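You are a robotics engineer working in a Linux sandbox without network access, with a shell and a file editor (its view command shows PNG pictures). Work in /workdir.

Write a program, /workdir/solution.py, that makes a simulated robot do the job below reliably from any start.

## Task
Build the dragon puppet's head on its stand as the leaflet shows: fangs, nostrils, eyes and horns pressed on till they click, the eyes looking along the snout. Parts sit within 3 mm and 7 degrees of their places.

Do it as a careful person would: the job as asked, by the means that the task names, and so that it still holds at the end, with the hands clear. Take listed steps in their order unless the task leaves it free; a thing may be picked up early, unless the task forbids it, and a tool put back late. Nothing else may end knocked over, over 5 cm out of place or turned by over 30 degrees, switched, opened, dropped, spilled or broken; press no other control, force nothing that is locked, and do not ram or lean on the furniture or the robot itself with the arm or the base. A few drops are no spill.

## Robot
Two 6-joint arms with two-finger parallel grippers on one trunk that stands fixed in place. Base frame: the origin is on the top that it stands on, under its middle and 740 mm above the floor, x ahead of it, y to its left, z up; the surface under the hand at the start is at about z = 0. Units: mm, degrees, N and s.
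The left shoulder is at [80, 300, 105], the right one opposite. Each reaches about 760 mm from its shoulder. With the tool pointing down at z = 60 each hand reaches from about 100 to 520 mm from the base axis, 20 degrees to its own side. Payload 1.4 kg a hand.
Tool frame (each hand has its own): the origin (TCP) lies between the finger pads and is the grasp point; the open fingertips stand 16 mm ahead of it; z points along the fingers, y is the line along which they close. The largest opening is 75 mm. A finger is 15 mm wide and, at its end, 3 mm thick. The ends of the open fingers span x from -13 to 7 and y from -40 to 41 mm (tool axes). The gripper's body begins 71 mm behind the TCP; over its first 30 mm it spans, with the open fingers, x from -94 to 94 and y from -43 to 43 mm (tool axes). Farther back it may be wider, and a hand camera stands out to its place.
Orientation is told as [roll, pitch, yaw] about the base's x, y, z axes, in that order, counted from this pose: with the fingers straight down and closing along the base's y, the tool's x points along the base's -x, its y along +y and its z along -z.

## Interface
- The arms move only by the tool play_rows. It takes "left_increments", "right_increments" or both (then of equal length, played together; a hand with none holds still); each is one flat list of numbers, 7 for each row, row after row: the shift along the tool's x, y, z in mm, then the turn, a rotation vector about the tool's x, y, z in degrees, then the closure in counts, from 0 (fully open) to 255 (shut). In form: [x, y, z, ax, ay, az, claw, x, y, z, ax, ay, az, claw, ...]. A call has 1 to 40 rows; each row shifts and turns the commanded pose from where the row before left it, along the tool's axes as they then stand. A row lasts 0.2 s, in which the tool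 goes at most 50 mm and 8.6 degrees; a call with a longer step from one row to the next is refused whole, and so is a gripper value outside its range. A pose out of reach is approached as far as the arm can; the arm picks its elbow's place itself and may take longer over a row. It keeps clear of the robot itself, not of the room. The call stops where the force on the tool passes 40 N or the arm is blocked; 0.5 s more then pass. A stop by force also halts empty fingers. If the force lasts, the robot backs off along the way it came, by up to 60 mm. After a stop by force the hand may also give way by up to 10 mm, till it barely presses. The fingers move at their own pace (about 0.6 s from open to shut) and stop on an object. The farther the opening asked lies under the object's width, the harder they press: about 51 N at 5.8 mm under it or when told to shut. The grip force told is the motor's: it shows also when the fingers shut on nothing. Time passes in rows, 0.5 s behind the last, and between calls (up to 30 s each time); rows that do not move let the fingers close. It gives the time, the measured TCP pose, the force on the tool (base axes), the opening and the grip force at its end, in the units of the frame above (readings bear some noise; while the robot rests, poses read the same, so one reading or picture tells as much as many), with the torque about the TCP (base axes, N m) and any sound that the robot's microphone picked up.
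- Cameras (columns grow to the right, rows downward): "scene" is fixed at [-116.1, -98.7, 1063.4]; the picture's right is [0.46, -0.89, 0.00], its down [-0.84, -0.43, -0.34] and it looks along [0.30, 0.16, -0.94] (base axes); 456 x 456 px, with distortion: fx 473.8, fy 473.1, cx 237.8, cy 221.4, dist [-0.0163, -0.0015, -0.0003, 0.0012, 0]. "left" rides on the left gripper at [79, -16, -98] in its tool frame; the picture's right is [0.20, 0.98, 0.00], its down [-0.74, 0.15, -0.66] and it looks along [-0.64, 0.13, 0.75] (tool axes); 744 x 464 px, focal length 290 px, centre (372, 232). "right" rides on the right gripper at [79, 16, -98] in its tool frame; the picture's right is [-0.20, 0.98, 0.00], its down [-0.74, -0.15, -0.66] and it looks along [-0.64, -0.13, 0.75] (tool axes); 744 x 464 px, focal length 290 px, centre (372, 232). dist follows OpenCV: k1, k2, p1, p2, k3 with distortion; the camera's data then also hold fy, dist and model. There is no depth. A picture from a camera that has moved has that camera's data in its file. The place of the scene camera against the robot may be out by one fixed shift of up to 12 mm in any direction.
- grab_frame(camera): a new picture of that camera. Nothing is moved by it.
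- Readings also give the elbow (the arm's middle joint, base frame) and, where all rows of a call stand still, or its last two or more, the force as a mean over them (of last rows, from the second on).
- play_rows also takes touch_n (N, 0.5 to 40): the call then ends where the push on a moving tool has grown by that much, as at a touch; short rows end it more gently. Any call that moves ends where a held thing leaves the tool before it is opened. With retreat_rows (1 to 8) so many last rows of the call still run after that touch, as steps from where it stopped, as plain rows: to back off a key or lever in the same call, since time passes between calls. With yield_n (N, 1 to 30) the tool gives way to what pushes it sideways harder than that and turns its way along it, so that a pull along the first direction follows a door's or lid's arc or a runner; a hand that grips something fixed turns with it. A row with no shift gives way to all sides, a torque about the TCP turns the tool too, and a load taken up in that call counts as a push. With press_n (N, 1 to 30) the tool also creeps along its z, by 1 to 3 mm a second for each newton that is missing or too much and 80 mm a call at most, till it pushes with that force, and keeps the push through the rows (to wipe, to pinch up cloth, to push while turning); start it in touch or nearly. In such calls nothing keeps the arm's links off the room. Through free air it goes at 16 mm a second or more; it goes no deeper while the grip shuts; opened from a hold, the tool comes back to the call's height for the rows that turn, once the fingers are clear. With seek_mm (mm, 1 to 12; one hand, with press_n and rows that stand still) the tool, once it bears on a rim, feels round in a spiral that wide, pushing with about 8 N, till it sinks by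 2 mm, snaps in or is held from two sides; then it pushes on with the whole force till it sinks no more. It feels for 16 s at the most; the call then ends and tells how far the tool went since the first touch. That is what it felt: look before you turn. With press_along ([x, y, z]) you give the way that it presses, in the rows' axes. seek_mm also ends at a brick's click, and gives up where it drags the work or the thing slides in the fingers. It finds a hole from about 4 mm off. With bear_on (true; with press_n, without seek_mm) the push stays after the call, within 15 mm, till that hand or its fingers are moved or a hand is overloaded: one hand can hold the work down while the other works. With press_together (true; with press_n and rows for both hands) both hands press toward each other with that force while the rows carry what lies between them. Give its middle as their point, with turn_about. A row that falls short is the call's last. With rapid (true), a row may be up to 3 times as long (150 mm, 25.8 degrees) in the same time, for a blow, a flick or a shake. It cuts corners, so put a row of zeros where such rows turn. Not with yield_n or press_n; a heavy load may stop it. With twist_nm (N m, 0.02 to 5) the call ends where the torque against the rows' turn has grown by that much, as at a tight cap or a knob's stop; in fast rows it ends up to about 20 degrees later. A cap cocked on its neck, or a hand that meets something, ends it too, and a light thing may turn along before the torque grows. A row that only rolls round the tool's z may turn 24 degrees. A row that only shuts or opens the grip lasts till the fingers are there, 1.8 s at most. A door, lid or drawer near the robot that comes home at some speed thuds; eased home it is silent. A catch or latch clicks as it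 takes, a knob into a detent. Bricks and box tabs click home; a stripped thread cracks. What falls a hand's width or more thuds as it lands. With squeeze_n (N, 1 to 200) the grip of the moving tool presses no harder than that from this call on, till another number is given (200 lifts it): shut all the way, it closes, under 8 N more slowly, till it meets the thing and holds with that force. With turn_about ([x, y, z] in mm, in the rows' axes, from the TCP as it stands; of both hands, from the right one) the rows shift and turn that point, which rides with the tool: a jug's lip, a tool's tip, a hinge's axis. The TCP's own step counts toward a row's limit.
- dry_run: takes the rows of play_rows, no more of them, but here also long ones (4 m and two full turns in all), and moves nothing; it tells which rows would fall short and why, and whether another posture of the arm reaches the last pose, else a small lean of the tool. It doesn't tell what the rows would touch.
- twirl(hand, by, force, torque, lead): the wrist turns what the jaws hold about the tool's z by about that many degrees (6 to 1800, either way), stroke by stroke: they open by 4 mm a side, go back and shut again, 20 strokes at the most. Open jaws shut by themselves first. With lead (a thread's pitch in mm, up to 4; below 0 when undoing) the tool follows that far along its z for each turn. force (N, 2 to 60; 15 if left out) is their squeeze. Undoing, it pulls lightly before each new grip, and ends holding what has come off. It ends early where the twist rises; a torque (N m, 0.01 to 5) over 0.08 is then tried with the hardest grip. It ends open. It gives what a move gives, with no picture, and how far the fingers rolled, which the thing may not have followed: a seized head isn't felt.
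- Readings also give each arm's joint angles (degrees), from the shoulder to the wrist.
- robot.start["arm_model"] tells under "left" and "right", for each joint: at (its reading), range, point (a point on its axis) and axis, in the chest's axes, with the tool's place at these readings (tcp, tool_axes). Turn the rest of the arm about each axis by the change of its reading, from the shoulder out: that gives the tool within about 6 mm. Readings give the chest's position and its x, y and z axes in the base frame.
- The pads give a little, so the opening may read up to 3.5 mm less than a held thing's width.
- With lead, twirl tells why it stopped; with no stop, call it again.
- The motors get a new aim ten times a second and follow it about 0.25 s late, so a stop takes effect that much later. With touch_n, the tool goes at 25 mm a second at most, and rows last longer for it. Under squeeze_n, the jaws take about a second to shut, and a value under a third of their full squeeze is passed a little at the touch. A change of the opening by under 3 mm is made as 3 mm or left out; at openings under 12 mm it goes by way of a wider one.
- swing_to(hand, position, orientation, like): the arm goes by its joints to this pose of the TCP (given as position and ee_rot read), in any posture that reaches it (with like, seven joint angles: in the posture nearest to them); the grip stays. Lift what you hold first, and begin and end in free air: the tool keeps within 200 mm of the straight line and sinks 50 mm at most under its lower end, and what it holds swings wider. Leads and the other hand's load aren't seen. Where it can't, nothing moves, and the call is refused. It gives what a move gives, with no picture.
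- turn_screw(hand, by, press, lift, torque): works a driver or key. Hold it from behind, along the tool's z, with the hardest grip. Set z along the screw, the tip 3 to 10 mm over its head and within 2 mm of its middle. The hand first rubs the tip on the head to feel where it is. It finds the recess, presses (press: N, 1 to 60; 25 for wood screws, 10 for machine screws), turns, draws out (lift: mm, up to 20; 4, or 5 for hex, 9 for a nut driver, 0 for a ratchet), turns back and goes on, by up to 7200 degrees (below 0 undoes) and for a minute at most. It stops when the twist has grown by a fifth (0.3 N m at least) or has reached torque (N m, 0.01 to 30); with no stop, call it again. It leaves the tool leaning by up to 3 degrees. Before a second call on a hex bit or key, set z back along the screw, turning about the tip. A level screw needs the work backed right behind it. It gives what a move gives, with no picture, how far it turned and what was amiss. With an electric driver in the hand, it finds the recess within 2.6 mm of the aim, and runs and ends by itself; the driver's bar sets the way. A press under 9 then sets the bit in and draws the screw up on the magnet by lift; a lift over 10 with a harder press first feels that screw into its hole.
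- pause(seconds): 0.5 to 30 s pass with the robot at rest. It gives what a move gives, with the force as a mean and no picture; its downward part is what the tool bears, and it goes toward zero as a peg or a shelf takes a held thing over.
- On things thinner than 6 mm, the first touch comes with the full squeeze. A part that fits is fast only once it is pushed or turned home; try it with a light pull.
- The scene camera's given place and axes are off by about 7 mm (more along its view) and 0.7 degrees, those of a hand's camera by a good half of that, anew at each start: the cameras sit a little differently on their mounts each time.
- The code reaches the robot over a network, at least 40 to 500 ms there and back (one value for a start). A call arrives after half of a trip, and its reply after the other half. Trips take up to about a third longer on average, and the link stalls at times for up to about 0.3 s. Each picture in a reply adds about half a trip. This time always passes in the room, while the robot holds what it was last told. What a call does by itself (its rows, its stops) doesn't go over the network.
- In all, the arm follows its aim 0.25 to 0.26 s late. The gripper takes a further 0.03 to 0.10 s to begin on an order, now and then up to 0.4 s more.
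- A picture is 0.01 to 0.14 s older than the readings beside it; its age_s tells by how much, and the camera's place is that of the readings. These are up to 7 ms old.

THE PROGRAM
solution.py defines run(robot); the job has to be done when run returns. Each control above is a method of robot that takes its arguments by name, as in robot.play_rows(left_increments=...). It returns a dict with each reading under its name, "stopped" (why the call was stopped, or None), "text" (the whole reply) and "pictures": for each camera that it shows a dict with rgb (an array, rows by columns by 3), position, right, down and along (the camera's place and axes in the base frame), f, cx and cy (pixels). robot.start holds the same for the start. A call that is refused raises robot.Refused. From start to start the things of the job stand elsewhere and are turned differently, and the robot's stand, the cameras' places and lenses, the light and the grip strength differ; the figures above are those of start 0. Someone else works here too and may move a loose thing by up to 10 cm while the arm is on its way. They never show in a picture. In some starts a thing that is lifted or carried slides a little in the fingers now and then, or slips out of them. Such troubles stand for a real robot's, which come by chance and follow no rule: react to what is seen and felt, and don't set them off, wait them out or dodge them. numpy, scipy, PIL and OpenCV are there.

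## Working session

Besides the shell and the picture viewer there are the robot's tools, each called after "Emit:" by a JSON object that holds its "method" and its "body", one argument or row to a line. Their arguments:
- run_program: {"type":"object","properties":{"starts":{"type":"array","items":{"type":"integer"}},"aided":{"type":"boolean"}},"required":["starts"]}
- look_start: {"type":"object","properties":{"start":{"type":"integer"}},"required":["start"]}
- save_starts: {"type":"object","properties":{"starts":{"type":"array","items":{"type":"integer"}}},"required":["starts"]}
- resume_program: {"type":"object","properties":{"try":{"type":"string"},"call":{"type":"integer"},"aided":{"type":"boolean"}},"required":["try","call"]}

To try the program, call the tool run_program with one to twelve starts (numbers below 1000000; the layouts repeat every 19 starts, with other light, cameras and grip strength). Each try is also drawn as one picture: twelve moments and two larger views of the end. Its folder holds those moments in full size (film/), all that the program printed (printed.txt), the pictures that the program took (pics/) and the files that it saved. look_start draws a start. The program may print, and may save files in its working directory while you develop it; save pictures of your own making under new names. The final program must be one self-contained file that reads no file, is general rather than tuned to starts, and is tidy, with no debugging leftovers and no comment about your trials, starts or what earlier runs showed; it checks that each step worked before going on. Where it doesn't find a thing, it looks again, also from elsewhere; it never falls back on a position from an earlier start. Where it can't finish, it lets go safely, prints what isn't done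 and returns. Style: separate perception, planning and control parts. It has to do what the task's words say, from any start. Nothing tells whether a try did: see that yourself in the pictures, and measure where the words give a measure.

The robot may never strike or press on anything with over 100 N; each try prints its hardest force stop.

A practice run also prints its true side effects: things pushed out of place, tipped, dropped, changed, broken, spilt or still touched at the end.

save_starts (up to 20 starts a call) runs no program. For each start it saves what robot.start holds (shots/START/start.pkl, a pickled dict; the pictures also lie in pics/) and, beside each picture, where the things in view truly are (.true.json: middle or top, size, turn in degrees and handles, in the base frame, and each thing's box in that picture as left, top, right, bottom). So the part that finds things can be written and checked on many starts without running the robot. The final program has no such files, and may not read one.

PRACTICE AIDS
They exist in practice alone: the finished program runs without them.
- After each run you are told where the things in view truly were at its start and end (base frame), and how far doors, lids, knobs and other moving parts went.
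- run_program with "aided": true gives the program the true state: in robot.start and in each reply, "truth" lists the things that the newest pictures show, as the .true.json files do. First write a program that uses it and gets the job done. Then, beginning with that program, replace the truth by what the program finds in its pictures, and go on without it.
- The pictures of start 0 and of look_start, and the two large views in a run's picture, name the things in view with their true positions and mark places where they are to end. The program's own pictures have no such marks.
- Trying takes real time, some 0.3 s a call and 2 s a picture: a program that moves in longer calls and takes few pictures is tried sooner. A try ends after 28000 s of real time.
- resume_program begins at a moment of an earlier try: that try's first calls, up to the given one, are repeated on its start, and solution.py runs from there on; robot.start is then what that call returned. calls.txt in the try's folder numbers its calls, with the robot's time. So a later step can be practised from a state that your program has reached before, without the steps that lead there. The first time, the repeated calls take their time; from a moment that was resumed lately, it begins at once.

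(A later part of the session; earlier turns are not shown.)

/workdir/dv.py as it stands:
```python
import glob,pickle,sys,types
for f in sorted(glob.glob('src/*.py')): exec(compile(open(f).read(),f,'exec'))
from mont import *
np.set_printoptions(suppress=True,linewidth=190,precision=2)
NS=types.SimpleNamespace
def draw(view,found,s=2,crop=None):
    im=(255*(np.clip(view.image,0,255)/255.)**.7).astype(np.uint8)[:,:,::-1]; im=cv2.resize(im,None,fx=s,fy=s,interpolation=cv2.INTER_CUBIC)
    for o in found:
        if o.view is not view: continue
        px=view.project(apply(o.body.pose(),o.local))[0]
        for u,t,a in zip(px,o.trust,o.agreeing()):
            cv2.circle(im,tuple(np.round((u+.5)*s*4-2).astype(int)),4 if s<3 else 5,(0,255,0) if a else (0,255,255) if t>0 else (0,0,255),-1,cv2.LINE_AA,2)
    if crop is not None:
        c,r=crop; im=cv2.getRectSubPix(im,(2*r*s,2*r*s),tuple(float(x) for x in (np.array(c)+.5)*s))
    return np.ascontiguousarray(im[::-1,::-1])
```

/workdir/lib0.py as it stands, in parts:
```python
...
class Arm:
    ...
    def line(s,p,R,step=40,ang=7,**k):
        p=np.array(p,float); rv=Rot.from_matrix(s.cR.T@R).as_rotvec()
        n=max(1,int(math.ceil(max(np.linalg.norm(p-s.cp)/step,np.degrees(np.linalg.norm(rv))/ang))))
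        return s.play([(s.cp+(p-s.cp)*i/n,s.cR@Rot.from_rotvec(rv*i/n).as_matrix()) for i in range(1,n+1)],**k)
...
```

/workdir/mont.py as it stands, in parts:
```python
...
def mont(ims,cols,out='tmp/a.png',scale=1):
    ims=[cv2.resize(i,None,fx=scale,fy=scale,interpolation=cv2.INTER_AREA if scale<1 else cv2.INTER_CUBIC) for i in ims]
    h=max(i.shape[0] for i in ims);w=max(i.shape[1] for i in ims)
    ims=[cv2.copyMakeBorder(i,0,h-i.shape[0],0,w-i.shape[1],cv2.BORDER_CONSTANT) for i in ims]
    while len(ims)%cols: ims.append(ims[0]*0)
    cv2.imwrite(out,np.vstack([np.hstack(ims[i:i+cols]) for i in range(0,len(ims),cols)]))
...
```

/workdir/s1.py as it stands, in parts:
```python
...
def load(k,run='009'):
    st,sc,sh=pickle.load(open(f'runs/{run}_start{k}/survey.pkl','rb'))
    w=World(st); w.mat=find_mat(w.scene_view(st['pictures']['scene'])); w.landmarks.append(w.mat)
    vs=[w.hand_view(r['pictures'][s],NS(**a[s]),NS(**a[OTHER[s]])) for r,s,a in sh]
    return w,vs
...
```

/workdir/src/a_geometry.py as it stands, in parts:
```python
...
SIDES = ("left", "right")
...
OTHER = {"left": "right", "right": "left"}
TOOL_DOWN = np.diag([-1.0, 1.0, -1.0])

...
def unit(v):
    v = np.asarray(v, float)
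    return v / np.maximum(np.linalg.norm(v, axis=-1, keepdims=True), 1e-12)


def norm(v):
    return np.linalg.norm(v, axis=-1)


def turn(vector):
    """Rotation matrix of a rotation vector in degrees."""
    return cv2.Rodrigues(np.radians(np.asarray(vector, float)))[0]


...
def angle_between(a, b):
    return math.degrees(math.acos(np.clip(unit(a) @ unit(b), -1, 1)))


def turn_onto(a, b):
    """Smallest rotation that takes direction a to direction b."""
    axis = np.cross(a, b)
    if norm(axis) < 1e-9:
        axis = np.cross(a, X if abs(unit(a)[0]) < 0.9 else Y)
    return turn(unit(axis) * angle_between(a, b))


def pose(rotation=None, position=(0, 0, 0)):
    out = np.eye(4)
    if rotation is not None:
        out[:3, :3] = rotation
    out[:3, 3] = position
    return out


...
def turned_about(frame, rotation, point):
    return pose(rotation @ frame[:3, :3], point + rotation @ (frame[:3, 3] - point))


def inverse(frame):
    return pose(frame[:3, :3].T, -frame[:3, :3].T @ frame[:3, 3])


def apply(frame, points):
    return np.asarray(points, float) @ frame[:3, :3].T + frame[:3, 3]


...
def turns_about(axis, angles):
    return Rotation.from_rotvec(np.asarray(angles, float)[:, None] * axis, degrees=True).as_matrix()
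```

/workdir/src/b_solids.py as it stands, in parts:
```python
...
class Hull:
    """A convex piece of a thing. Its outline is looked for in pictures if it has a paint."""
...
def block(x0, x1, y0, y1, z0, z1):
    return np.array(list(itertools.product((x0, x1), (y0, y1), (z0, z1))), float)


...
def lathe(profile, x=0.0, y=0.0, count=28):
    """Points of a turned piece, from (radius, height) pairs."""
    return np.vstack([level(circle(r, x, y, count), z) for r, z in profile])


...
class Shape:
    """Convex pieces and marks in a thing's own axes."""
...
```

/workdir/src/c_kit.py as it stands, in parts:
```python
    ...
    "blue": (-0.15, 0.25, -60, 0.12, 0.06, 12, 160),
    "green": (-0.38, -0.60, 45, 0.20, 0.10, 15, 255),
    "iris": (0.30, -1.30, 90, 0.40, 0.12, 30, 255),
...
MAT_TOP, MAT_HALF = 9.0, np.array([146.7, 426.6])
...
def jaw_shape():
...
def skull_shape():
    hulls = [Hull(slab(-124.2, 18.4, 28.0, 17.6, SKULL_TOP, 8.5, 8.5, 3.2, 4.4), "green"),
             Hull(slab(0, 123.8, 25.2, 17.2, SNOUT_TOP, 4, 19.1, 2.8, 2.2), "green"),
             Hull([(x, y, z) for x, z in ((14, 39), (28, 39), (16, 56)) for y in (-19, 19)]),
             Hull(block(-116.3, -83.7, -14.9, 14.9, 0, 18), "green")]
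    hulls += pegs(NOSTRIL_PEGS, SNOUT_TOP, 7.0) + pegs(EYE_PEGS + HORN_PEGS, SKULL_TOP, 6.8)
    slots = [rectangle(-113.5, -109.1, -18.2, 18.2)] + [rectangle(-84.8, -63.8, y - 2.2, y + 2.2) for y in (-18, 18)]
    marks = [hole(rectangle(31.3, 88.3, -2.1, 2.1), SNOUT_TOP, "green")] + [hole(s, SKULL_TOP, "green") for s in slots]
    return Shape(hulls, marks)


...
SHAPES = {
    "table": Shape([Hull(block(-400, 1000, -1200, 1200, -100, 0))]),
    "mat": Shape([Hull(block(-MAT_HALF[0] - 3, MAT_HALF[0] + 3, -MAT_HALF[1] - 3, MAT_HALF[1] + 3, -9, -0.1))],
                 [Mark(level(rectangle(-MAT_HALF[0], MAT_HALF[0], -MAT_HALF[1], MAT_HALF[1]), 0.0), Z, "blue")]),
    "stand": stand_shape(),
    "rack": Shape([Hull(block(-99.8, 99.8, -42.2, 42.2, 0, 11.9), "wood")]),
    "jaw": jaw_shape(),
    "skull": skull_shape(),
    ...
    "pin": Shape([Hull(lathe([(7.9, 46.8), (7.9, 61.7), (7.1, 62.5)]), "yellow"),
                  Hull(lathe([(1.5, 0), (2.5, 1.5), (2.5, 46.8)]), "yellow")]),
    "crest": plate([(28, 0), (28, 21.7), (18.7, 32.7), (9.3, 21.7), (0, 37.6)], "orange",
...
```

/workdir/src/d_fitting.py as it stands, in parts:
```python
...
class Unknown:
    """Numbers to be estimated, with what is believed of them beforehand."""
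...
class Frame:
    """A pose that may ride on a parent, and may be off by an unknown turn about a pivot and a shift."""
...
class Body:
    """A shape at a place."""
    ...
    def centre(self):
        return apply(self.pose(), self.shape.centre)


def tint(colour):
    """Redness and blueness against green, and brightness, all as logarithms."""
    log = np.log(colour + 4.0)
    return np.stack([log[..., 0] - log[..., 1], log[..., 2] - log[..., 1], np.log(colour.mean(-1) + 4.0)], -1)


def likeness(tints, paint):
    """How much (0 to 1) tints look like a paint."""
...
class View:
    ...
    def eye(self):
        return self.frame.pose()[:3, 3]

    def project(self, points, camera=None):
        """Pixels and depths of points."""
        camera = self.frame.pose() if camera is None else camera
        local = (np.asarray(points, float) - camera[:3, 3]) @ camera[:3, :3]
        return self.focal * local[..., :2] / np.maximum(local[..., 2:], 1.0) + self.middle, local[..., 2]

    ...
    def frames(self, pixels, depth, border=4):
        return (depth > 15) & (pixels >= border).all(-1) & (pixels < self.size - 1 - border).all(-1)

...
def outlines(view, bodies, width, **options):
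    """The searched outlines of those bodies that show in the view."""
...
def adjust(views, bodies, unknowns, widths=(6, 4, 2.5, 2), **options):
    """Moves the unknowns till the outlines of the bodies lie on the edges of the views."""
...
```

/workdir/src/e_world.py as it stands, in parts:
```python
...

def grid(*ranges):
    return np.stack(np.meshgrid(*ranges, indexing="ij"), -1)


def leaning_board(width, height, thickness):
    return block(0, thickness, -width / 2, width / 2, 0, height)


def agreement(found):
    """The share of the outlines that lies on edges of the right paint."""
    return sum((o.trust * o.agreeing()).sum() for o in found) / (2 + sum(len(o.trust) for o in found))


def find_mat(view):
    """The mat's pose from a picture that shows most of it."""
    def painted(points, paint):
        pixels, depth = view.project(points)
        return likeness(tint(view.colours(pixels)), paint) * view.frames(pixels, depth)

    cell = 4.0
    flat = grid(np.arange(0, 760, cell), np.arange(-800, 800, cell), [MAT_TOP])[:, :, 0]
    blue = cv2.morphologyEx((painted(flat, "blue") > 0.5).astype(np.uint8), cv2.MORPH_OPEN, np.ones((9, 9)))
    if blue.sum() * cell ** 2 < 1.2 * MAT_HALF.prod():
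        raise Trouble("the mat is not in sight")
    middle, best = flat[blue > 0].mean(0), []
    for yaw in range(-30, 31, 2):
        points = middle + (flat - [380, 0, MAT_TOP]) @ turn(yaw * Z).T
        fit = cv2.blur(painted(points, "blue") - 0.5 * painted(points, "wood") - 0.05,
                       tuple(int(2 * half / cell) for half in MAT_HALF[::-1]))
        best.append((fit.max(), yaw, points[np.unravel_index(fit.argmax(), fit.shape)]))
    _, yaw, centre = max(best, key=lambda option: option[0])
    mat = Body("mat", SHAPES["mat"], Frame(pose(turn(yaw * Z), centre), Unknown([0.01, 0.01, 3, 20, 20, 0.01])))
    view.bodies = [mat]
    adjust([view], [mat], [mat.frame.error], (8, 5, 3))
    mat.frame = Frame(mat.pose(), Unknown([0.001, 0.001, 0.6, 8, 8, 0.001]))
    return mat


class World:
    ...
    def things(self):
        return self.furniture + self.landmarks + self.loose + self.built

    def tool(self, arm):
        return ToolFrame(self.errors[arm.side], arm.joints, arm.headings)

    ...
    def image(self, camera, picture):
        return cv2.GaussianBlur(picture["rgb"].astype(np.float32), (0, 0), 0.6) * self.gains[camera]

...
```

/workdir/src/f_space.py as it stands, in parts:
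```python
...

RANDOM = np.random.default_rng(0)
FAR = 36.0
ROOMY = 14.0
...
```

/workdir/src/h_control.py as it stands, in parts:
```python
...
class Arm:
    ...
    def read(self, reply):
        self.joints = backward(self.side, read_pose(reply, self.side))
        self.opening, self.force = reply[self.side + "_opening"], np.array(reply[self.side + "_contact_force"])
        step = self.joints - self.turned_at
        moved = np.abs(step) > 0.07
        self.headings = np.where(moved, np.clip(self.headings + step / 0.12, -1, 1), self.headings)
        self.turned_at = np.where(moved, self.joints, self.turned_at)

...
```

View /workdir/tmp/a.png

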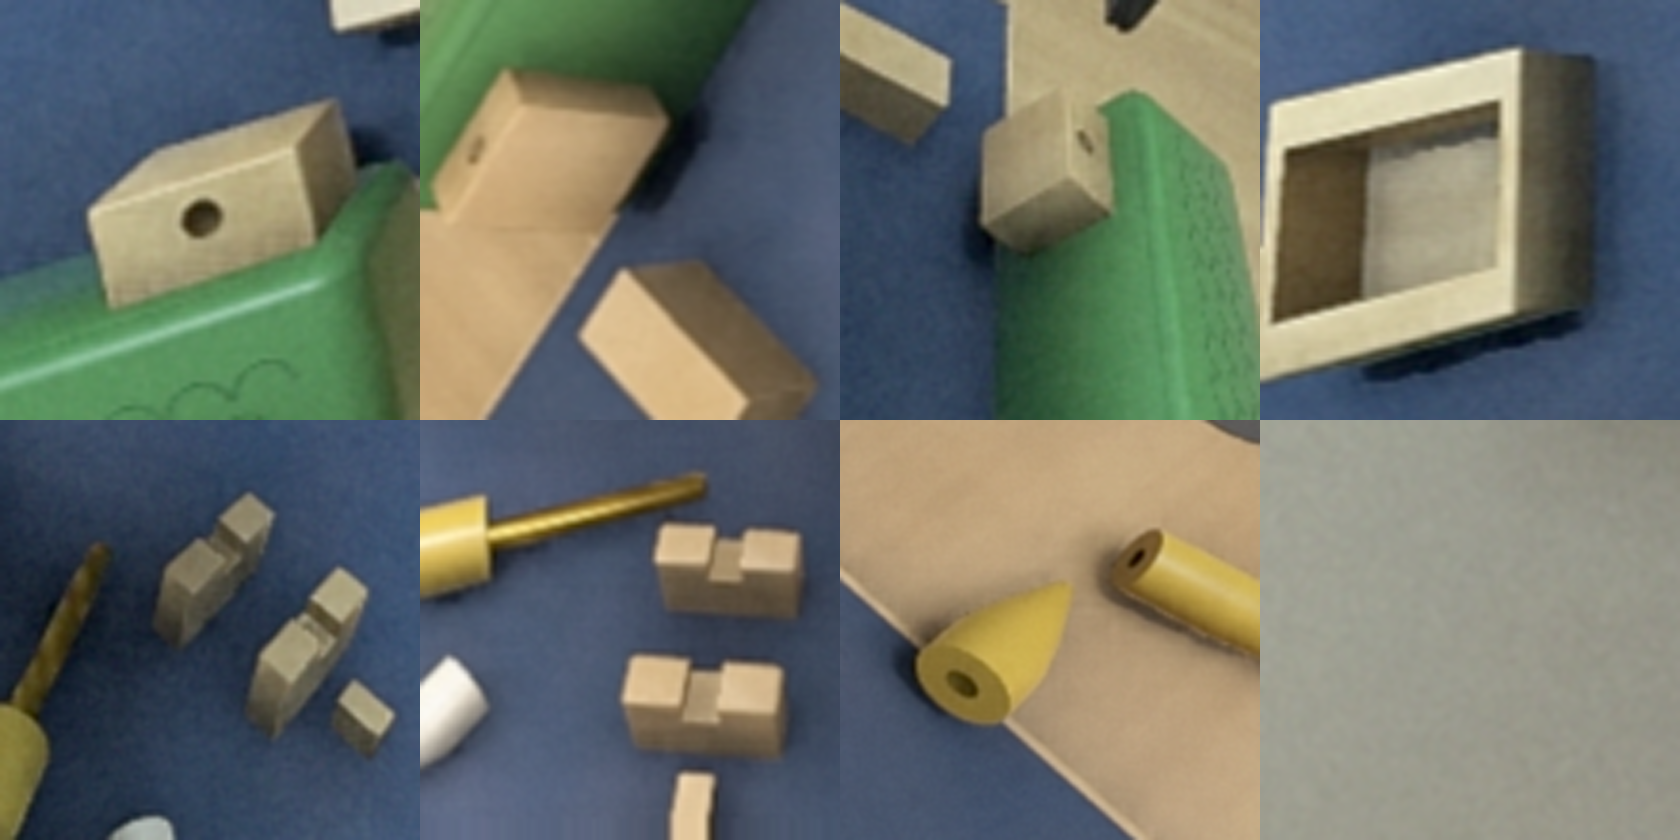

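```bash
cd /workdir && python3 - <<'E'
import re
s=open('src/c_kit.py').read()
s=s.replace('Hull(block(-116.3, -83.7, -14.9, 14.9, 0, 18), "green")]','Hull(block(-116.3, -83.7, -14.9, 14.9, 0, 18), "wood")]')
s=s.replace('Hull(lathe([(1.5, 0), (2.5, 1.5), (2.5, 46.8)]), "yellow")]),','Hull(lathe([(1.5, 0), (2.5, 1.5), (2.5, 46.8)]), "brass")]),')
s=s.replace('''    "green":''','''    "brass": (0.25, -1.00, 90, 0.40, 0.12, 12, 255),
    "green":''')
s=s.replace('''    "jaw": jaw_shape(),''','''    "leaflet": Shape([Hull(block(0, 3, -210, 210, 0, 297) @ turn(25 * Y).T, "white"),
                      Hull([(x, y, z) for x, z in ((6, 0), (128, 260), (200, 0)) for y in (-205, 205)])]),
    "jaw": jaw_shape(),''')
s+='''

def leaning(*angles):
    """Own directions that point up when a thing is tipped about its y axis by these angles."""
    return [turn(angle * Y) @ Z for angle in angles]


def rolled(*angles):
    return [turn(angle * X) @ Z for angle in angles]


# For each kind: the paints of its bulk, the directions that may point up, and heights over the ground.
LOOKS = {
    "leaflet": (("white",), [Z], [0]),
    "stand": (("slate", "wood"), [Z], [0]),
    "rack": (("wood",), [Z], [0]),
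    "skull": (("green",), rolled(0, 20, -20, 40, -40, 65, -65, 90, -90, 180) + leaning(-5), [0, 7, 14]),
    "jaw": (("green", "olive", "pink"), rolled(0, 20, -20, 90, -90, 180), [0, 7]),
    "tongue": (("red",), rolled(0, 90), [0]),
    "frill": (("red",), rolled(0, 90), [0, 3]),
    "crest": (("orange",), rolled(0, 90), [0, 3]),
    "ear": (("purple",), rolled(0, 90), [0, 3]),
    "horn": (("yellow",), leaning(0, 90, 98), [0]),
    "pin": (("yellow", "brass"), leaning(83, 90, 180), [0, 6]),
    "eye": (("white", "iris"), leaning(0, 70, 100, 135, 180), [0]),
    "nostril": (("lime",), leaning(0, 90, 180), [0]),
    "fang": (("white",), leaning(0, 90, 112), [0]),
}
'''
open('src/c_kit.py','w').write(s)
s=open('src/e_world.py').read()
s=s.replace('''def leaning_board(width, height, thickness):
    return block(0, thickness, -width / 2, width / 2, 0, height)


''','')
open('src/e_world.py','w').write(s)
E
cat > src/d_search.py <<'E'


# ======================================================================
# Perception: finding things by their paint
# ======================================================================

def grid(*ranges):
    return np.stack(np.meshgrid(*ranges, indexing="ij"), -1)


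def covered(view, bodies, margin=2):
    """The pixels that the bodies cover."""
    mask, back = np.zeros(view.image.shape[:2], np.uint8), inverse(view.frame.pose())
    for body in bodies:
        local = back @ body.pose()
        for hull in body.shape.hulls:
            start, end = (apply(local, points) for points in hull.ends)
            cut = (start[:, 2] > 12) != (end[:, 2] > 12)
            share = (12 - start[cut, 2:]) / (end[cut, 2:] - start[cut, 2:])
            points = np.vstack([start[start[:, 2] > 12], end[end[:, 2] > 12], start[cut] + share * (end - start)[cut]])
            if len(points) > 2:
                pixels = np.clip(view.focal * points[:, :2] / points[:, 2:] + view.middle, -3e4, 3e4)
                cv2.fillConvexPoly(mask, cv2.convexHull(pixels.round().astype(np.int32)), 1)
    return cv2.dilate(mask, np.ones((2 * margin + 1,) * 2, np.uint8)) > 0


class Witnesses:
    """Views that are asked which paint lies at a point. They say nothing where a known body is in the way."""

    def __init__(self, views, ground=()):
        self.views = views
        self.masks = [covered(view, [body for body in view.bodies if body not in ground]) for view in views]

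    def add(self, body):
        for view, mask in zip(self.views, self.masks):
            view.bodies.append(body)
            mask |= covered(view, [body])

    def tints(self, points):
        """For each view: which of the points it shows, their tints and the weight of its word."""
        for view, mask in zip(self.views, self.masks):
            pixels, depth = view.project(points)
            shown = np.nonzero(view.frames(pixels, depth, 1) & (depth < 650))[0]
            columns, rows = pixels[shown].round().astype(int).T
            free = ~mask[rows, columns]
            yield shown[free], tint(view.image[rows[free], columns[free]]), np.minimum(300 / depth[shown[free]], 1.5)

    def painted(self, points, paints):
        """How sure it is (0 to 1) that each point lies in something of these paints."""
        flat = points.reshape(-1, 3)
        total, count = np.full(len(flat), 0.7 * math.log(0.3)), np.full(len(flat), 0.7)
        for shown, tints, weight in self.tints(flat):
            like = np.max([likeness(tints, paint) for paint in paints], 0)
            total[shown] += weight * np.log(0.15 + 0.85 * like)
            count[shown] += weight
        return np.exp(total / count).reshape(points.shape[:-1])


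@functools.cache
def probes(kind):
    """The size of the cells in which a kind is looked for, points in its bulk, and points just around it."""
    shape, paints = SHAPES[kind], LOOKS[kind][0]
    cell = float(np.clip(shape.radius / 16, 1.5, 6.0))
    hulls = [hull for hull in shape.hulls if hull.paint in paints] or shape.hulls
    skin = np.vstack([hull.skin(1.2 * cell) for hull in hulls])
    inside = np.vstack([hull.inside + (hull.skin(2 * cell) - hull.inside) * np.maximum(0, 1 - 0.8 * cell / hull.half)
                        for hull in hulls])
    around = np.vstack([skin + 1.7 * cell * unit(RANDOM.normal(size=skin.shape)) for _ in range(4)])
    depth = np.min([(around @ hull.planes[:, :3].T + hull.planes[:, 3]).max(1) for hull in shape.hulls], 0)
    return cell, RANDOM.permutation(inside)[:110], RANDOM.permutation(around[depth > 1.1 * cell])[:110]


def sightings(witnesses, kind, cells, ground):
    """Places among cells (a level grid) that show the kind's paint, the likeliest first."""
    heights = [0.5 * np.sort(SHAPES[kind].high - SHAPES[kind].low)[0] + 1]
    heights += {"stand": [12], "skull": [38, 50], "jaw": [25], "leaflet": [], "pin": [14], "horn": [16]}.get(kind, [])
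    heights += [12, 20] if kind in PLATES else []
    floor = cells + ground(cells)[..., None] * Z
    sure = np.max([witnesses.painted(floor + min(height, 50) * Z, LOOKS[kind][0]) for height in heights], 0)
    spacing = norm(cells[1, 0] - cells[0, 0])
    sure = cv2.GaussianBlur(sure, (0, 0), max(0.5, SHAPES[kind].radius / 5 / spacing))
    places = []
    while sure.max() > 0.36 and len(places) < 12:
        places.append(floor[np.unravel_index(sure.argmax(), sure.shape)])
        sure[norm((floor - places[-1])[..., :2]) < 1.2 * SHAPES[kind].radius + 4] = 0
    return places


def guesses(witnesses, kind, place, ground, reach, count=5):
    """The poses within reach of a place at which the kind fills its paint best, with their scores."""
    shape, (paints, ups, heights) = SHAPES[kind], LOOKS[kind]
    cell, inside, around = probes(kind)
    half = shape.radius + reach + 3 * cell
    level_ = np.arange(-half, half + cell, cell)
    origin = np.array([place[0] - half, place[1] - half, -2 * cell])
    tall = max(np.ptp(shape.points @ up) for up in ups) + max(heights) + place[2] + 16 + 5 * cell
    sure = witnesses.painted(grid(level_ + place[0], level_ + place[1], np.arange(0, tall, cell) + origin[2]), paints)
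    stride = max(1, round(reach / cell / 6))
    steps = np.arange(-6, 7) * stride
    steps = grid(steps, steps, [0]).reshape(-1, 3)
    steps = steps[norm(steps) * cell <= reach + 0.1]
    centres = np.r_[place[:2], 0] + steps * cell
    yaws = turns_about(Z, np.arange(0, 360, float(np.clip(90 * cell / shape.radius, 4, 15))))
    strides = np.array(sure.strides) // sure.itemsize
    options = []
    for up, height in itertools.product(ups, heights):
        rotations = yaws @ turn_onto(up, Z)
        middles = centres + (ground(centres) + height + shape.centre @ up - (shape.points @ up).min())[:, None] * Z
        base = ((middles - origin) / cell).round().astype(int) @ strides
        score = 0
        for points, sign in ((inside, 1), (around[around @ up > (shape.points @ up).min() + cell], -1)):
            offsets = ((points - shape.centre) @ rotations.transpose(0, 2, 1) / cell).round().astype(int) @ strides
            score = score + sign * sure.take(offsets[:, None] + base[:, None], mode="clip").mean(-1)
        for index in np.argsort(-score.max(1))[:len(yaws) // 2]:
            middle = middles[score[index].argmax()]
            options.append((score[index].max(), pose(rotations[index], middle - rotations[index] @ shape.centre)))
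    options.sort(key=lambda option: -option[0])
    chosen = []
    for score, frame in options:
        if score < 0.6 * options[0][0] or len(chosen) == count:
            break
        if all(unlikeness(kind, frame, other) > 0.45 for _, other in chosen):
            chosen.append((score, frame))
    return chosen


def unlikeness(kind, a, b):
    """How far apart two poses of a kind are, in its own radii, leaving out turns that change nothing."""
    shape = SHAPES[kind]
    ends = shape.centre + shape.radius * (np.array([Z, -Z]) if kind in TURNED else np.eye(3))
    return min(norm(apply(a, ends) - apply(b @ same, ends)).max() for same in sameness(kind)) / shape.radius


def loose_body(kind, frame, turns=10.0, shift=8.0):
    return Body(kind, SHAPES[kind], Frame(frame, Unknown([turns] * 3 + [shift] * 3), SHAPES[kind].centre))


def try_fit(views, body, widths=(6, 4, 2.5)):
    """Fits a body that the views do not know yet, and tells how well it then agrees with them."""
    for view in views:
        view.bodies.append(body)
    found = adjust(views, [body], [body.frame.error], widths, most=120)
    for view in views:
        view.bodies.remove(body)
    return agreement(found)


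def nearest_views(witnesses, point, count):
    """The views that show a point best."""
    shown = [(-weight[0], index) for index, (seen, _, weight) in enumerate(witnesses.tints(point[None])) if len(seen)]
    return [witnesses.views[index] for _, index in sorted(shown)[:count]]


def recognise(witnesses, kind, place, ground, reach):
    """The body of this kind that suits the pictures best near a place, and how well (0 to 1)."""
    best = 0.0, None
    for score, frame in guesses(witnesses, kind, place, ground, reach):
        if score > 0.12:
            body = loose_body(kind, frame)
            merit = try_fit(nearest_views(witnesses, body.centre(), 7), body)
            best = max(best, (merit, body), key=lambda option: option[0])
    return best
E
python3 - <<'E'
s=open('/workdir/src/e_world.py').read()
s=s.replace('''def grid(*ranges):
    return np.stack(np.meshgrid(*ranges, indexing="ij"), -1)


''','')
a=s.index('def agreement'); b=s.index('def find_mat')
ag=s[a:b]; s=s[:a]+s[b:]
s=s.replace('''    def tool(self, arm):''','''    def ground(self, points):
        """The height of what things lie on at these points."""
        height = np.zeros(points.shape[:-1])
        for body in self.landmarks:
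            if body.kind == "mat":
                local = apply(inverse(body.pose()), points)
                height[(np.abs(local[..., :2]) < body.shape.high[:2]).all(-1)] = MAT_TOP
        return height

    def tool(self, arm):''')
open('/workdir/src/e_world.py','w').write(s)
open('/workdir/src/d_fitting.py','a').write('\n\n'+ag.rstrip()+'\n')
s=open('/workdir/src/f_space.py').read().replace('RANDOM = np.random.default_rng(0)\n','')
open('/workdir/src/f_space.py','w').write(s)
s=open('/workdir/src/a_geometry.py').read().replace('TOOL_DOWN =','RANDOM = np.random.default_rng(0)\nTOOL_DOWN =',1)
open('/workdir/src/a_geometry.py','w').write(s)
open('/workdir/src/c_kit.py','a').write('''PLATES = ("crest", "ear", "frill")
TURNED = ("fang", "pin", "nostril", "eye", "horn")
COUNTS = {"skull": 1, "jaw": 1, "tongue": 1, "frill": 1, "crest": 1, "ear": 2, "horn": 2, "pin": 1, "eye": 2,
          "nostril": 2, "fang": 4}


def sameness(kind):
    """The half turns that leave a kind as it was."""
    if kind == "tongue":
        return [np.eye(4), turned_about(np.eye(4), turn(180 * X), SHAPES[kind].centre)]
    return [np.eye(4), pose(turn(180 * Z))] if kind in PLATES + ("stand", "rack") else [np.eye(4)]
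''')
E
cat > s2.py <<'E'
from s1 import *
def calib(w,vs):
    E=w.errors
    coarse=[u for e in E.values() for u in (e.offsets,e.footing)]+[w.mat.frame.error]
    hands=[b for v in vs for b in v.hand[:2]]
    adjust(vs,hands,[e.seating for e in E.values()],(12,6,3))
    adjust(vs,[w.mat],coarse,(45,30,20,12,8,5),most=120)
    adjust(vs,[w.mat]+hands,[u for e in E.values() for u in e.unknowns]+[w.mat.frame.error]+[v.tool.play for v in vs],(4,2.5))
def balance(w,vs):
    m=w.mat.pose()
    for side in SIDES:
        W=Witnesses([v for v in vs if v.tool.errors.side==side],w.things()); out=[]
        for xs,z in((np.arange(-130,131,15.),0),(np.arange(-270,-165,15.),-9)):
            t=np.vstack([t for _,t,_ in W.tints(apply(m,grid(xs,np.arange(-400,401,15.),[z]).reshape(-1,3)))])
            out.append(np.median(t,0))
        d=((out[0][:2]-[-.15,.25])+(out[1][:2]-[.24,-.41]))/2
        print(' ',side,out,d)
        g=np.exp([-d[0],0,-d[1]]).astype(np.float32); g/=g.mean(); w.gains[side]=g
        for v in W.views: v.image*=g
def truth(k):
    import json
    return {(t['name'],tuple(np.round(t.get('middle',t.get('top'))))) for f in glob.glob(f'shots/{k%19}/pics/*.true.json') for t in (lambda j:j['things'] if isinstance(j,dict) else j)(json.load(open(f)))}
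if __name__=='__main__':
  for k in map(int,sys.argv[1:]):
    w,vs=load(k); calib(w,vs); balance(w,vs)
    W=Witnesses(vs,w.furniture[:1]+[w.mat]); m=w.mat.pose()
    cells=grid(np.arange(-290,230,5.),np.arange(-600,590,5.),[0])[:,:,0]+m[:3,3]*[1,1,0]
    allb=[]
    for kind in ['stand','skull','jaw','tongue','frill','crest','ear','horn','pin','eye','nostril','fang']:
        t=time.time(); pl=sightings(W,kind,cells,w.ground); t1=time.time()-t
        res=[recognise(W,kind,p,w.ground,6+.45*SHAPES[kind].radius) for p in pl[:COUNTS.get(kind,1)+3]]
        res=sorted([r for r in res if r[1]],key=lambda r:-r[0])
        print(kind,len(pl),round(t1,1),round(time.time()-t,1),*[f'| {r[0]:.2f} {r[1].centre().round()} up{r[1].pose()[2,:3].round(1)}' for r in res])
        for r in res[:COUNTS.get(kind,1)]: W.add(r[1]); allb.append(r[1])
    f=[o for v in vs for o in outlines(v,allb,2)]
    mont([draw(v,f,1) for v in vs[1::2]],3,scale=.8)
E
python3 s2.py 5
```

```text
  left [array([-0.3 ,  0.34,  4.33], dtype=float32), array([ 0.08, -0.27,  5.04], dtype=float32)] [-0.15  0.11]
  right [array([-0.16,  0.27,  4.46], dtype=float32), array([ 0.18, -0.31,  5.2 ], dtype=float32)] [-0.04  0.06]
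stand 12 0.1 1.5 | 0.01 [ 256. -443.   32.] up[-0.  -0.1  1. ]
skull 4 0.2 3.9 | 0.17 [343. 348.  32.] up[-0. -0. -1.] | 0.17 [521. 304.  29.] up[-0.   0.9  0.4] | 0.15 [550.  10.  51.] up[-0.1 -0.6  0.8] | 0.06 [527. 164.  44.] up[ 0.   0.2 -1. ]
jaw 3 0.1 3.6 | 0.16 [517. 315.  33.] up[-0.  -1.   0.2] | 0.15 [573. -90.  30.] up[ 0.  -0.3  0.9] | 0.08 [517. 217.  34.] up[-0.1 -0.9 -0.3]
tongue 1 0.1 1.0 | 0.86 [253. 419.  15.] up[-0.  0.  1.]
frill 0 0.2 0.2
crest 12 0.2 1.2 | 0.58 [ 405. -152.   30.] up[-0.  0.  1.]
ear 2 0.1 1.0 | 0.69 [ 405. -227.   36.] up[-0.  0.  1.] | 0.68 [ 404. -277.   36.] up[0. 0. 1.]
horn 12 0.1 2.8 | 0.58 [ 180. -211.   12.] up[ 0.9 -0.1 -0.4] | 0.48 [284.  18.  16.] up[ 1.   0.1 -0.1] | 0.43 [ 136. -183.    7.] up[ 1.  -0.1 -0.1]
pin 12 0.1 2.8 | 0.17 [ 263. -341.    7.] up[ 1.  -0.1 -0. ] | 0.07 [ 361. -347.    5.] up[ 1.  -0.1  0.2] | 0.06 [ 136. -202.   11.] up[1.  0.  0.2] | 0.01 [ 217. -370.   14.] up[ 1.  -0.  -0.1]
eye 12 0.1 1.6 | 0.48 [ 374. -269.   22.] up[0. 0. 1.]
nostril 12 0.1 1.5 | 0.82 [ 254. -285.   14.] up[-0. -0. -1.] | 0.80 [ 235. -246.   14.] up[-0.1 -0.  -1. ] | 0.40 [359. 476.  10.] up[ 1.  -0.  -0.2] | 0.35 [326. 471.  18.] up[ 1.   0.  -0.1] | 0.33 [324. 380.  18.] up[ 0.  -0.1  1. ]
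fang 12 0.1 0.8 | 0.25 [533. -60.   8.] up[ 1.   0.  -0.2]
```

```bash
cd /workdir && cat > s3.py <<'E'
from s2 import *
k=int(sys.argv[1])
w,vs=load(k); calib(w,vs); balance(w,vs)
W=Witnesses(vs,w.furniture[:1]+[w.mat]); m=w.mat.pose()
cells=grid(np.arange(-290,230,3.),np.arange(-600,590,3.),[0])[:,:,0]+m[:3,3]*[1,1,0]
fl=cells+(w.ground(cells)[...,None]+6)*Z
ims=[]
for p in['slate','green','red','orange','yellow','white','lime','wood']:
    s=W.painted(fl,(p,)); im=cv2.applyColorMap((s[::-1,::-1]*255).astype(np.uint8),cv2.COLORMAP_JET); im=np.ascontiguousarray(im); cv2.putText(im,p,(3,12),0,.5,(255,255,255)); ims.append(im)
mont(ims,2,scale=2)
E
python3 s3.py 5; head -c 600 shots/5/pics/000_scene.true.json
```

```text
  left [array([-0.3 ,  0.34,  4.33], dtype=float32), array([ 0.08, -0.27,  5.04], dtype=float32)] [-0.15  0.11]
  right [array([-0.16,  0.27,  4.46], dtype=float32), array([ 0.18, -0.31,  5.2 ], dtype=float32)] [-0.04  0.06]
{"time_s": 0.0, "things": [{"name": "lower jaw", "centre": [345.0, 372.0, 28.0], "size": [240.0, 52.0, 38.0], "yaw": -90.0, "tilt": 0, "foot_top_z": [9.0, 47.0], "box": [165, 87, 231, 152]}, {"name": "red tongue", "centre": [255.0, 425.0, 14.0], "size": [124.0, 16.0, 10.0], "yaw": -90.0, "tilt": 0, "foot_top_z": [9.0, 19.0], "box": [150, 129, 169, 147]}, {"name": "dragon skull", "centre": [515.0, 319.0, 34.0], "size": [248.0, 56.0, 64.0], "yaw": 91.0, "tilt": 106, "foot_top_z": [-2.0, 70.0], "box": [208, 44, 290, 114]}, {"name": "yellow locking pin", "centre": [290.0, 19.0, 15.0], "size": [15.
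```

View /workdir/tmp/a.png

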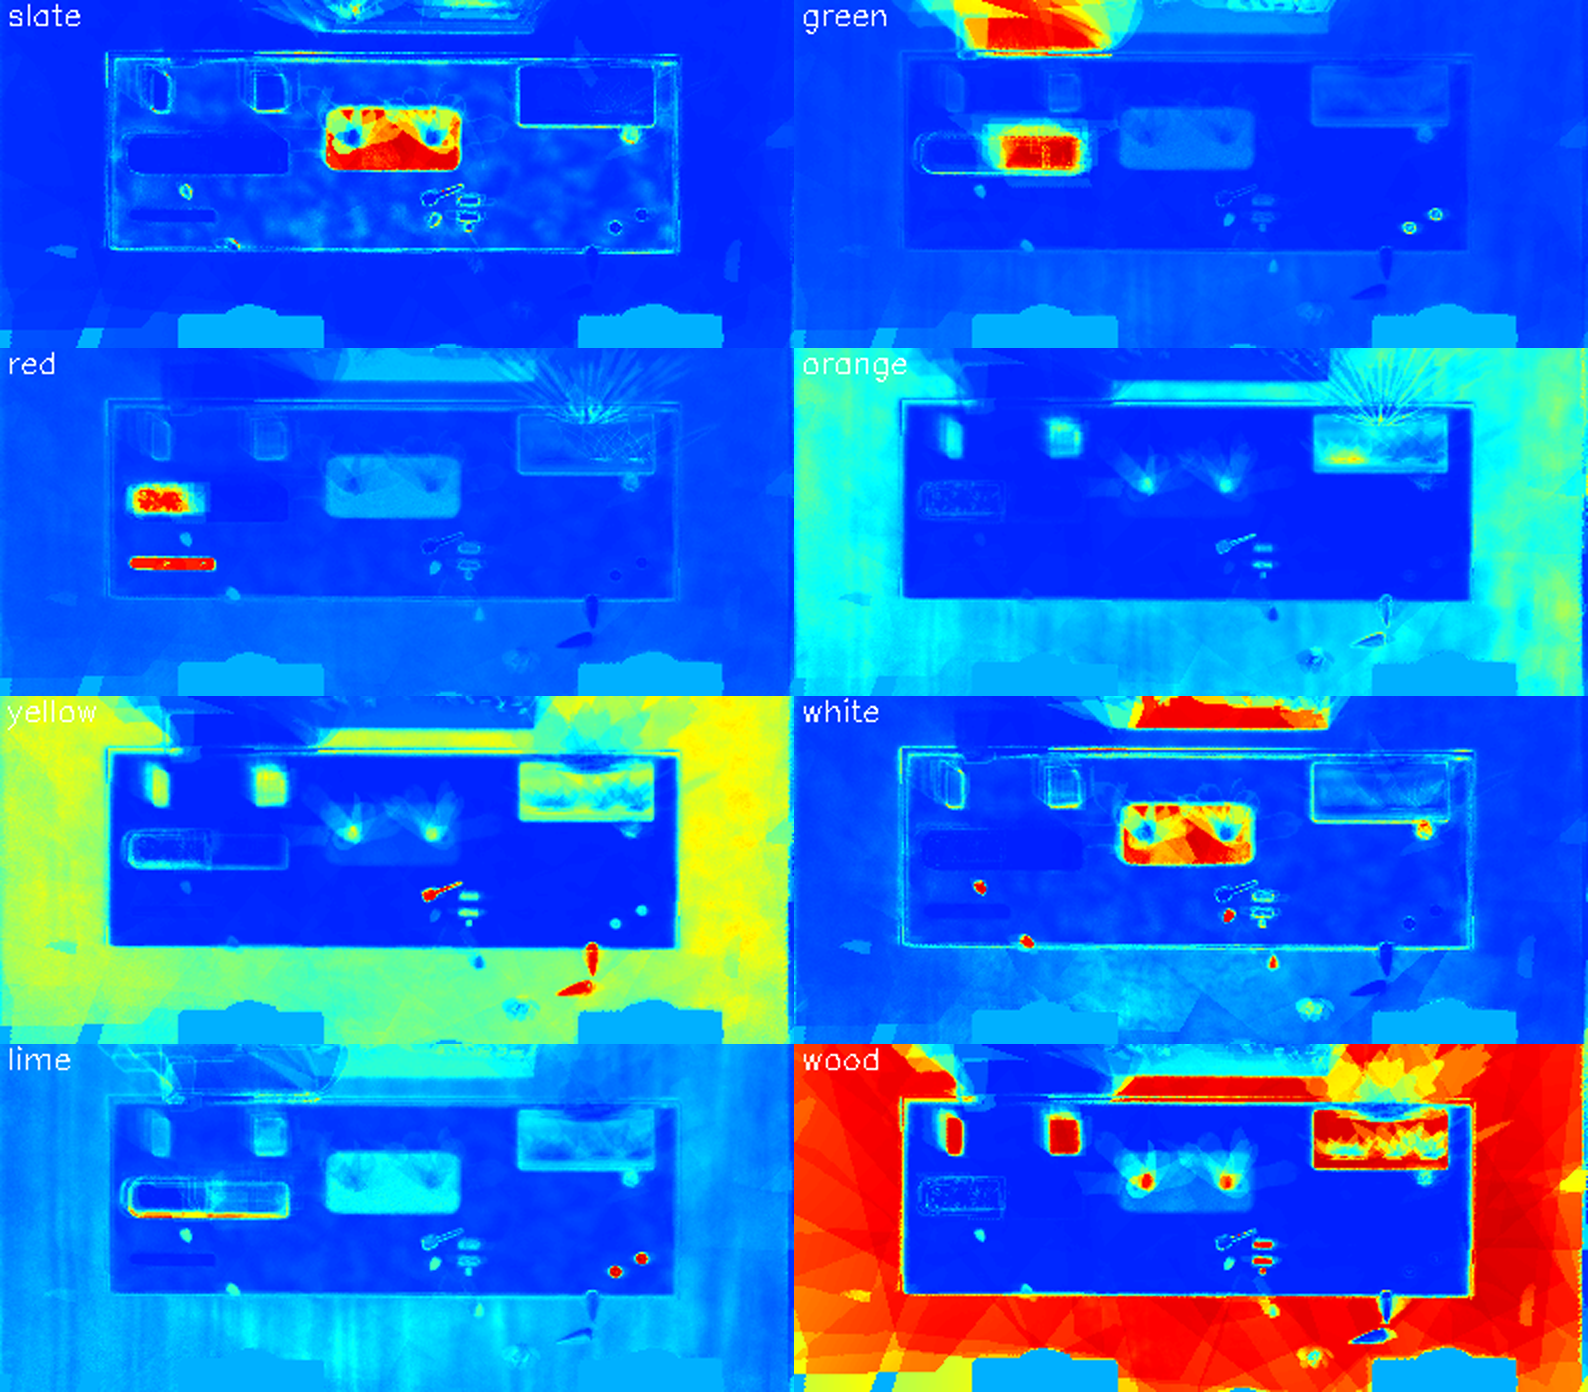

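```bash
cd /workdir && cat > s4.py <<'E'
from s2 import *
import json
KN={'jaw':'jaw','tongue':'tongue','skull':'skull','pin':'pin','crest':'crest','frill':'frill','ear':'ear','horn':'horn','eye':'eye','nostril':'nostril','fang':'fang'}
def truths(k):
    out={}
    for f in glob.glob(f'shots/{k%19}/pics/*.true.json'):
        for t in json.load(open(f))['things']: out[tuple(t['centre'])]=(t['name'].split()[-1],t)
    return list(out.values())
if __name__=='__main__':
  S={}
  for k in (1,5,9,17):
    w,vs=load(k); calib(w,vs); balance(w,vs); m=w.mat.pose(); dy=100*round((m[1,3]-95)/100)
    off=m[:3,3]-[350,95+dy,9]
    W=Witnesses(vs,w.furniture[:1]+[w.mat]); B=[]
    for kind,p in(('stand',[20,0,0]),('rack',[87.5,-290,0])):
        b=loose_body(kind,m@pose(turn(90*Z),p),1,3); print(kind,try_fit(vs,b),b.frame.error.value); B.append(b)
    for kind,t in truths(k):
        c=np.array(t['centre'])+off; best=(0,None)
        if kind in('skull','jaw')+PLATES:
            for yaw in(0,180):
              for up in LOOKS[kind][1]:
                if abs(angle_between(up,Z)-t['tilt'])>18: continue
                R=turn((t['yaw']+yaw)*Z)@turn_onto(up,Z); b=loose_body(kind,pose(R,c-R@SHAPES[kind].centre)); best=max(best,(try_fit(nearest_views(W,c,7),b,(12,8,5,3)),b),key=lambda o:o[0])
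        else: best=recognise(W,kind,c*[1,1,0]+w.ground(c[None])[0]*Z,w.ground,6)
        print(k,kind,round(best[0],2),best[1] and (best[1].centre()-c).round(1),end='; ')
        if best[0]>.25: B.append(best[1])
    for v in vs:
        v.bodies+=B; placed=[(b.shape,b.pose()) for b in v.bodies]
        def add(name,px): S.setdefault(name,[]).append(tint(v.image[px[:,1],px[:,0]]))
        robot=covered(v,v.robot,6)
        for b in B:
            others=covered(v,[o for o in B if o is not b and not(o.kind=='rack' and b.kind in PLATES)],2)|robot
            if norm(b.centre()-v.eye())>420: continue
            for i,h in enumerate(b.shape.hulls):
                if h.paint is None and b.kind not in PLATES: continue
                mk=covered(v,[Body('',Shape([h]),b.frame)],0).astype(np.uint8); mk=cv2.erode(mk,np.ones((3,3)))>0
                if h.paint!='peg' and b.kind not in PLATES and len(b.shape.hulls)>1 and b.kind!='eye': mk&=~covered(v,[Body('',Shape([o for o in b.shape.hulls if o is not h]),b.frame)],1)
                px=np.argwhere(mk&~others)[:,::-1]; add(f'{b.kind}-{h.paint}',RANDOM.permutation(px)[:150])
        al=covered(v,B,4)|robot
        for name,xs,z in(('mat',np.arange(-130,131,15.),0),('table',np.arange(-270,-165,15.),-9)):
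            px,d=v.project(apply(m,grid(xs,np.arange(-400,401,15.),[z]).reshape(-1,3))); px=px[v.frames(px,d)].round().astype(int); add(name,px[~al[px[:,1],px[:,0]]])
        mk=cv2.erode(covered(v,v.hand[:2],0).astype(np.uint8),np.ones((9,9))); add('finger',RANDOM.permutation(np.argwhere(mk)[:,::-1])[:100])
  pickle.dump({n:np.vstack(t) for n,t in S.items()},open('tmp/tints.pkl','wb'))
E
python3 s4.py 2>&1 | grep -v array
cat > s5.py <<'E'
from dv import *
S=pickle.load(open('tmp/tints.pkl','rb')); ims=[]
def px(t): return np.c_[(t[:,0]+1.0)*110,(1.1-t[:,1])*110].astype(int)
for n,t in S.items():
    im=np.full((330,330,3),255,np.uint8)
    for g in np.arange(-2,2.1,.5):
        cv2.line(im,(int((g+1)*110),0),(int((g+1)*110),330),(0,0,0) if g==0 else (215,215,215));cv2.line(im,(0,int((1.1-g)*110)),(330,int((1.1-g)*110)),(0,0,0) if g==0 else (215,215,215))
    t=RANDOM.permutation(t)[:2500]
    for p,l in zip(px(t),t[:,2]):
        if (p>=0).all() and (p<330).all(): im[p[1],p[0]]=cv2.applyColorMap(np.uint8([[np.clip((l-3)/2.55,0,1)*255]]),cv2.COLORMAP_JET)[0,0]*.8
    cv2.putText(im,f'{n} L{np.exp(np.percentile(t[:,2],[3,50,97])).round()}',(3,12),0,.45,(0,0,0)); ims.append(im)
mont(ims,6)
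E
python3 s5.py
```

```text
stand 0.6086045724274911 [-0.   -0.02  0.02  0.26 -0.31  0.04]
rack 0.5336976189068217 [ 0.15  0.7   0.07  0.09 -0.23  0.5 ]
stand 0.6233400032014325 [-0.02 -0.2  -0.02  0.31  0.25 -0.07]
rack 0.6046000828593578 [0.17 1.31 0.04 0.23 0.13 0.61]
stand 0.6494706583677933 [-0.   -0.32  0.04  0.34  0.01 -0.38]
rack 0.5575893224575605 [ 0.31  0.74  0.09 -0.14  0.14  0.51]
stand 0.6127433496346626 [ 0.1  -0.19  0.12  0.14  0.47  0.2 ]
rack 0.6087268756763602 [ 0.11  0.99 -0.07 -0.01  0.27  0.82]
17 jaw 0.72 [-0.5  0.   0.3]; 17 tongue 0.83 [-0.5 -0.1  0.9]; 17 skull 0.63 [-1.4  0.2  0.2]; 17 pin 0.76 [0.8 0.6 0.7]; 17 crest 0.63 [ 0.8  0.1 -0.4]; 17 frill 0.17 [ 0.6  0.4 -1.4]; 17 ear 0.6 [ 1.3  0.1 -0.4]; 17 ear 0.55 [ 1.   0.1 -0. ]; 17 fang 0.83 [-0.4 -0.4  0.7]; 17 fang 0.66 [-0.9 -0.1  0.6]; 17 fang 0.61 [ 0.4 -0.3  0.2]; 17 nostril 0.83 [ 0.9  0.2 -1.1]; 17 eye 0.33 [ 0.3 -0.5 -3.9]; 17 horn 0.42 [0.3 0.2 0.7]; 17 nostril 0.42 [ 0.5 -1.2 -0.1]; 17 eye 0.61 [0.6 0.4 0.9]; 
```

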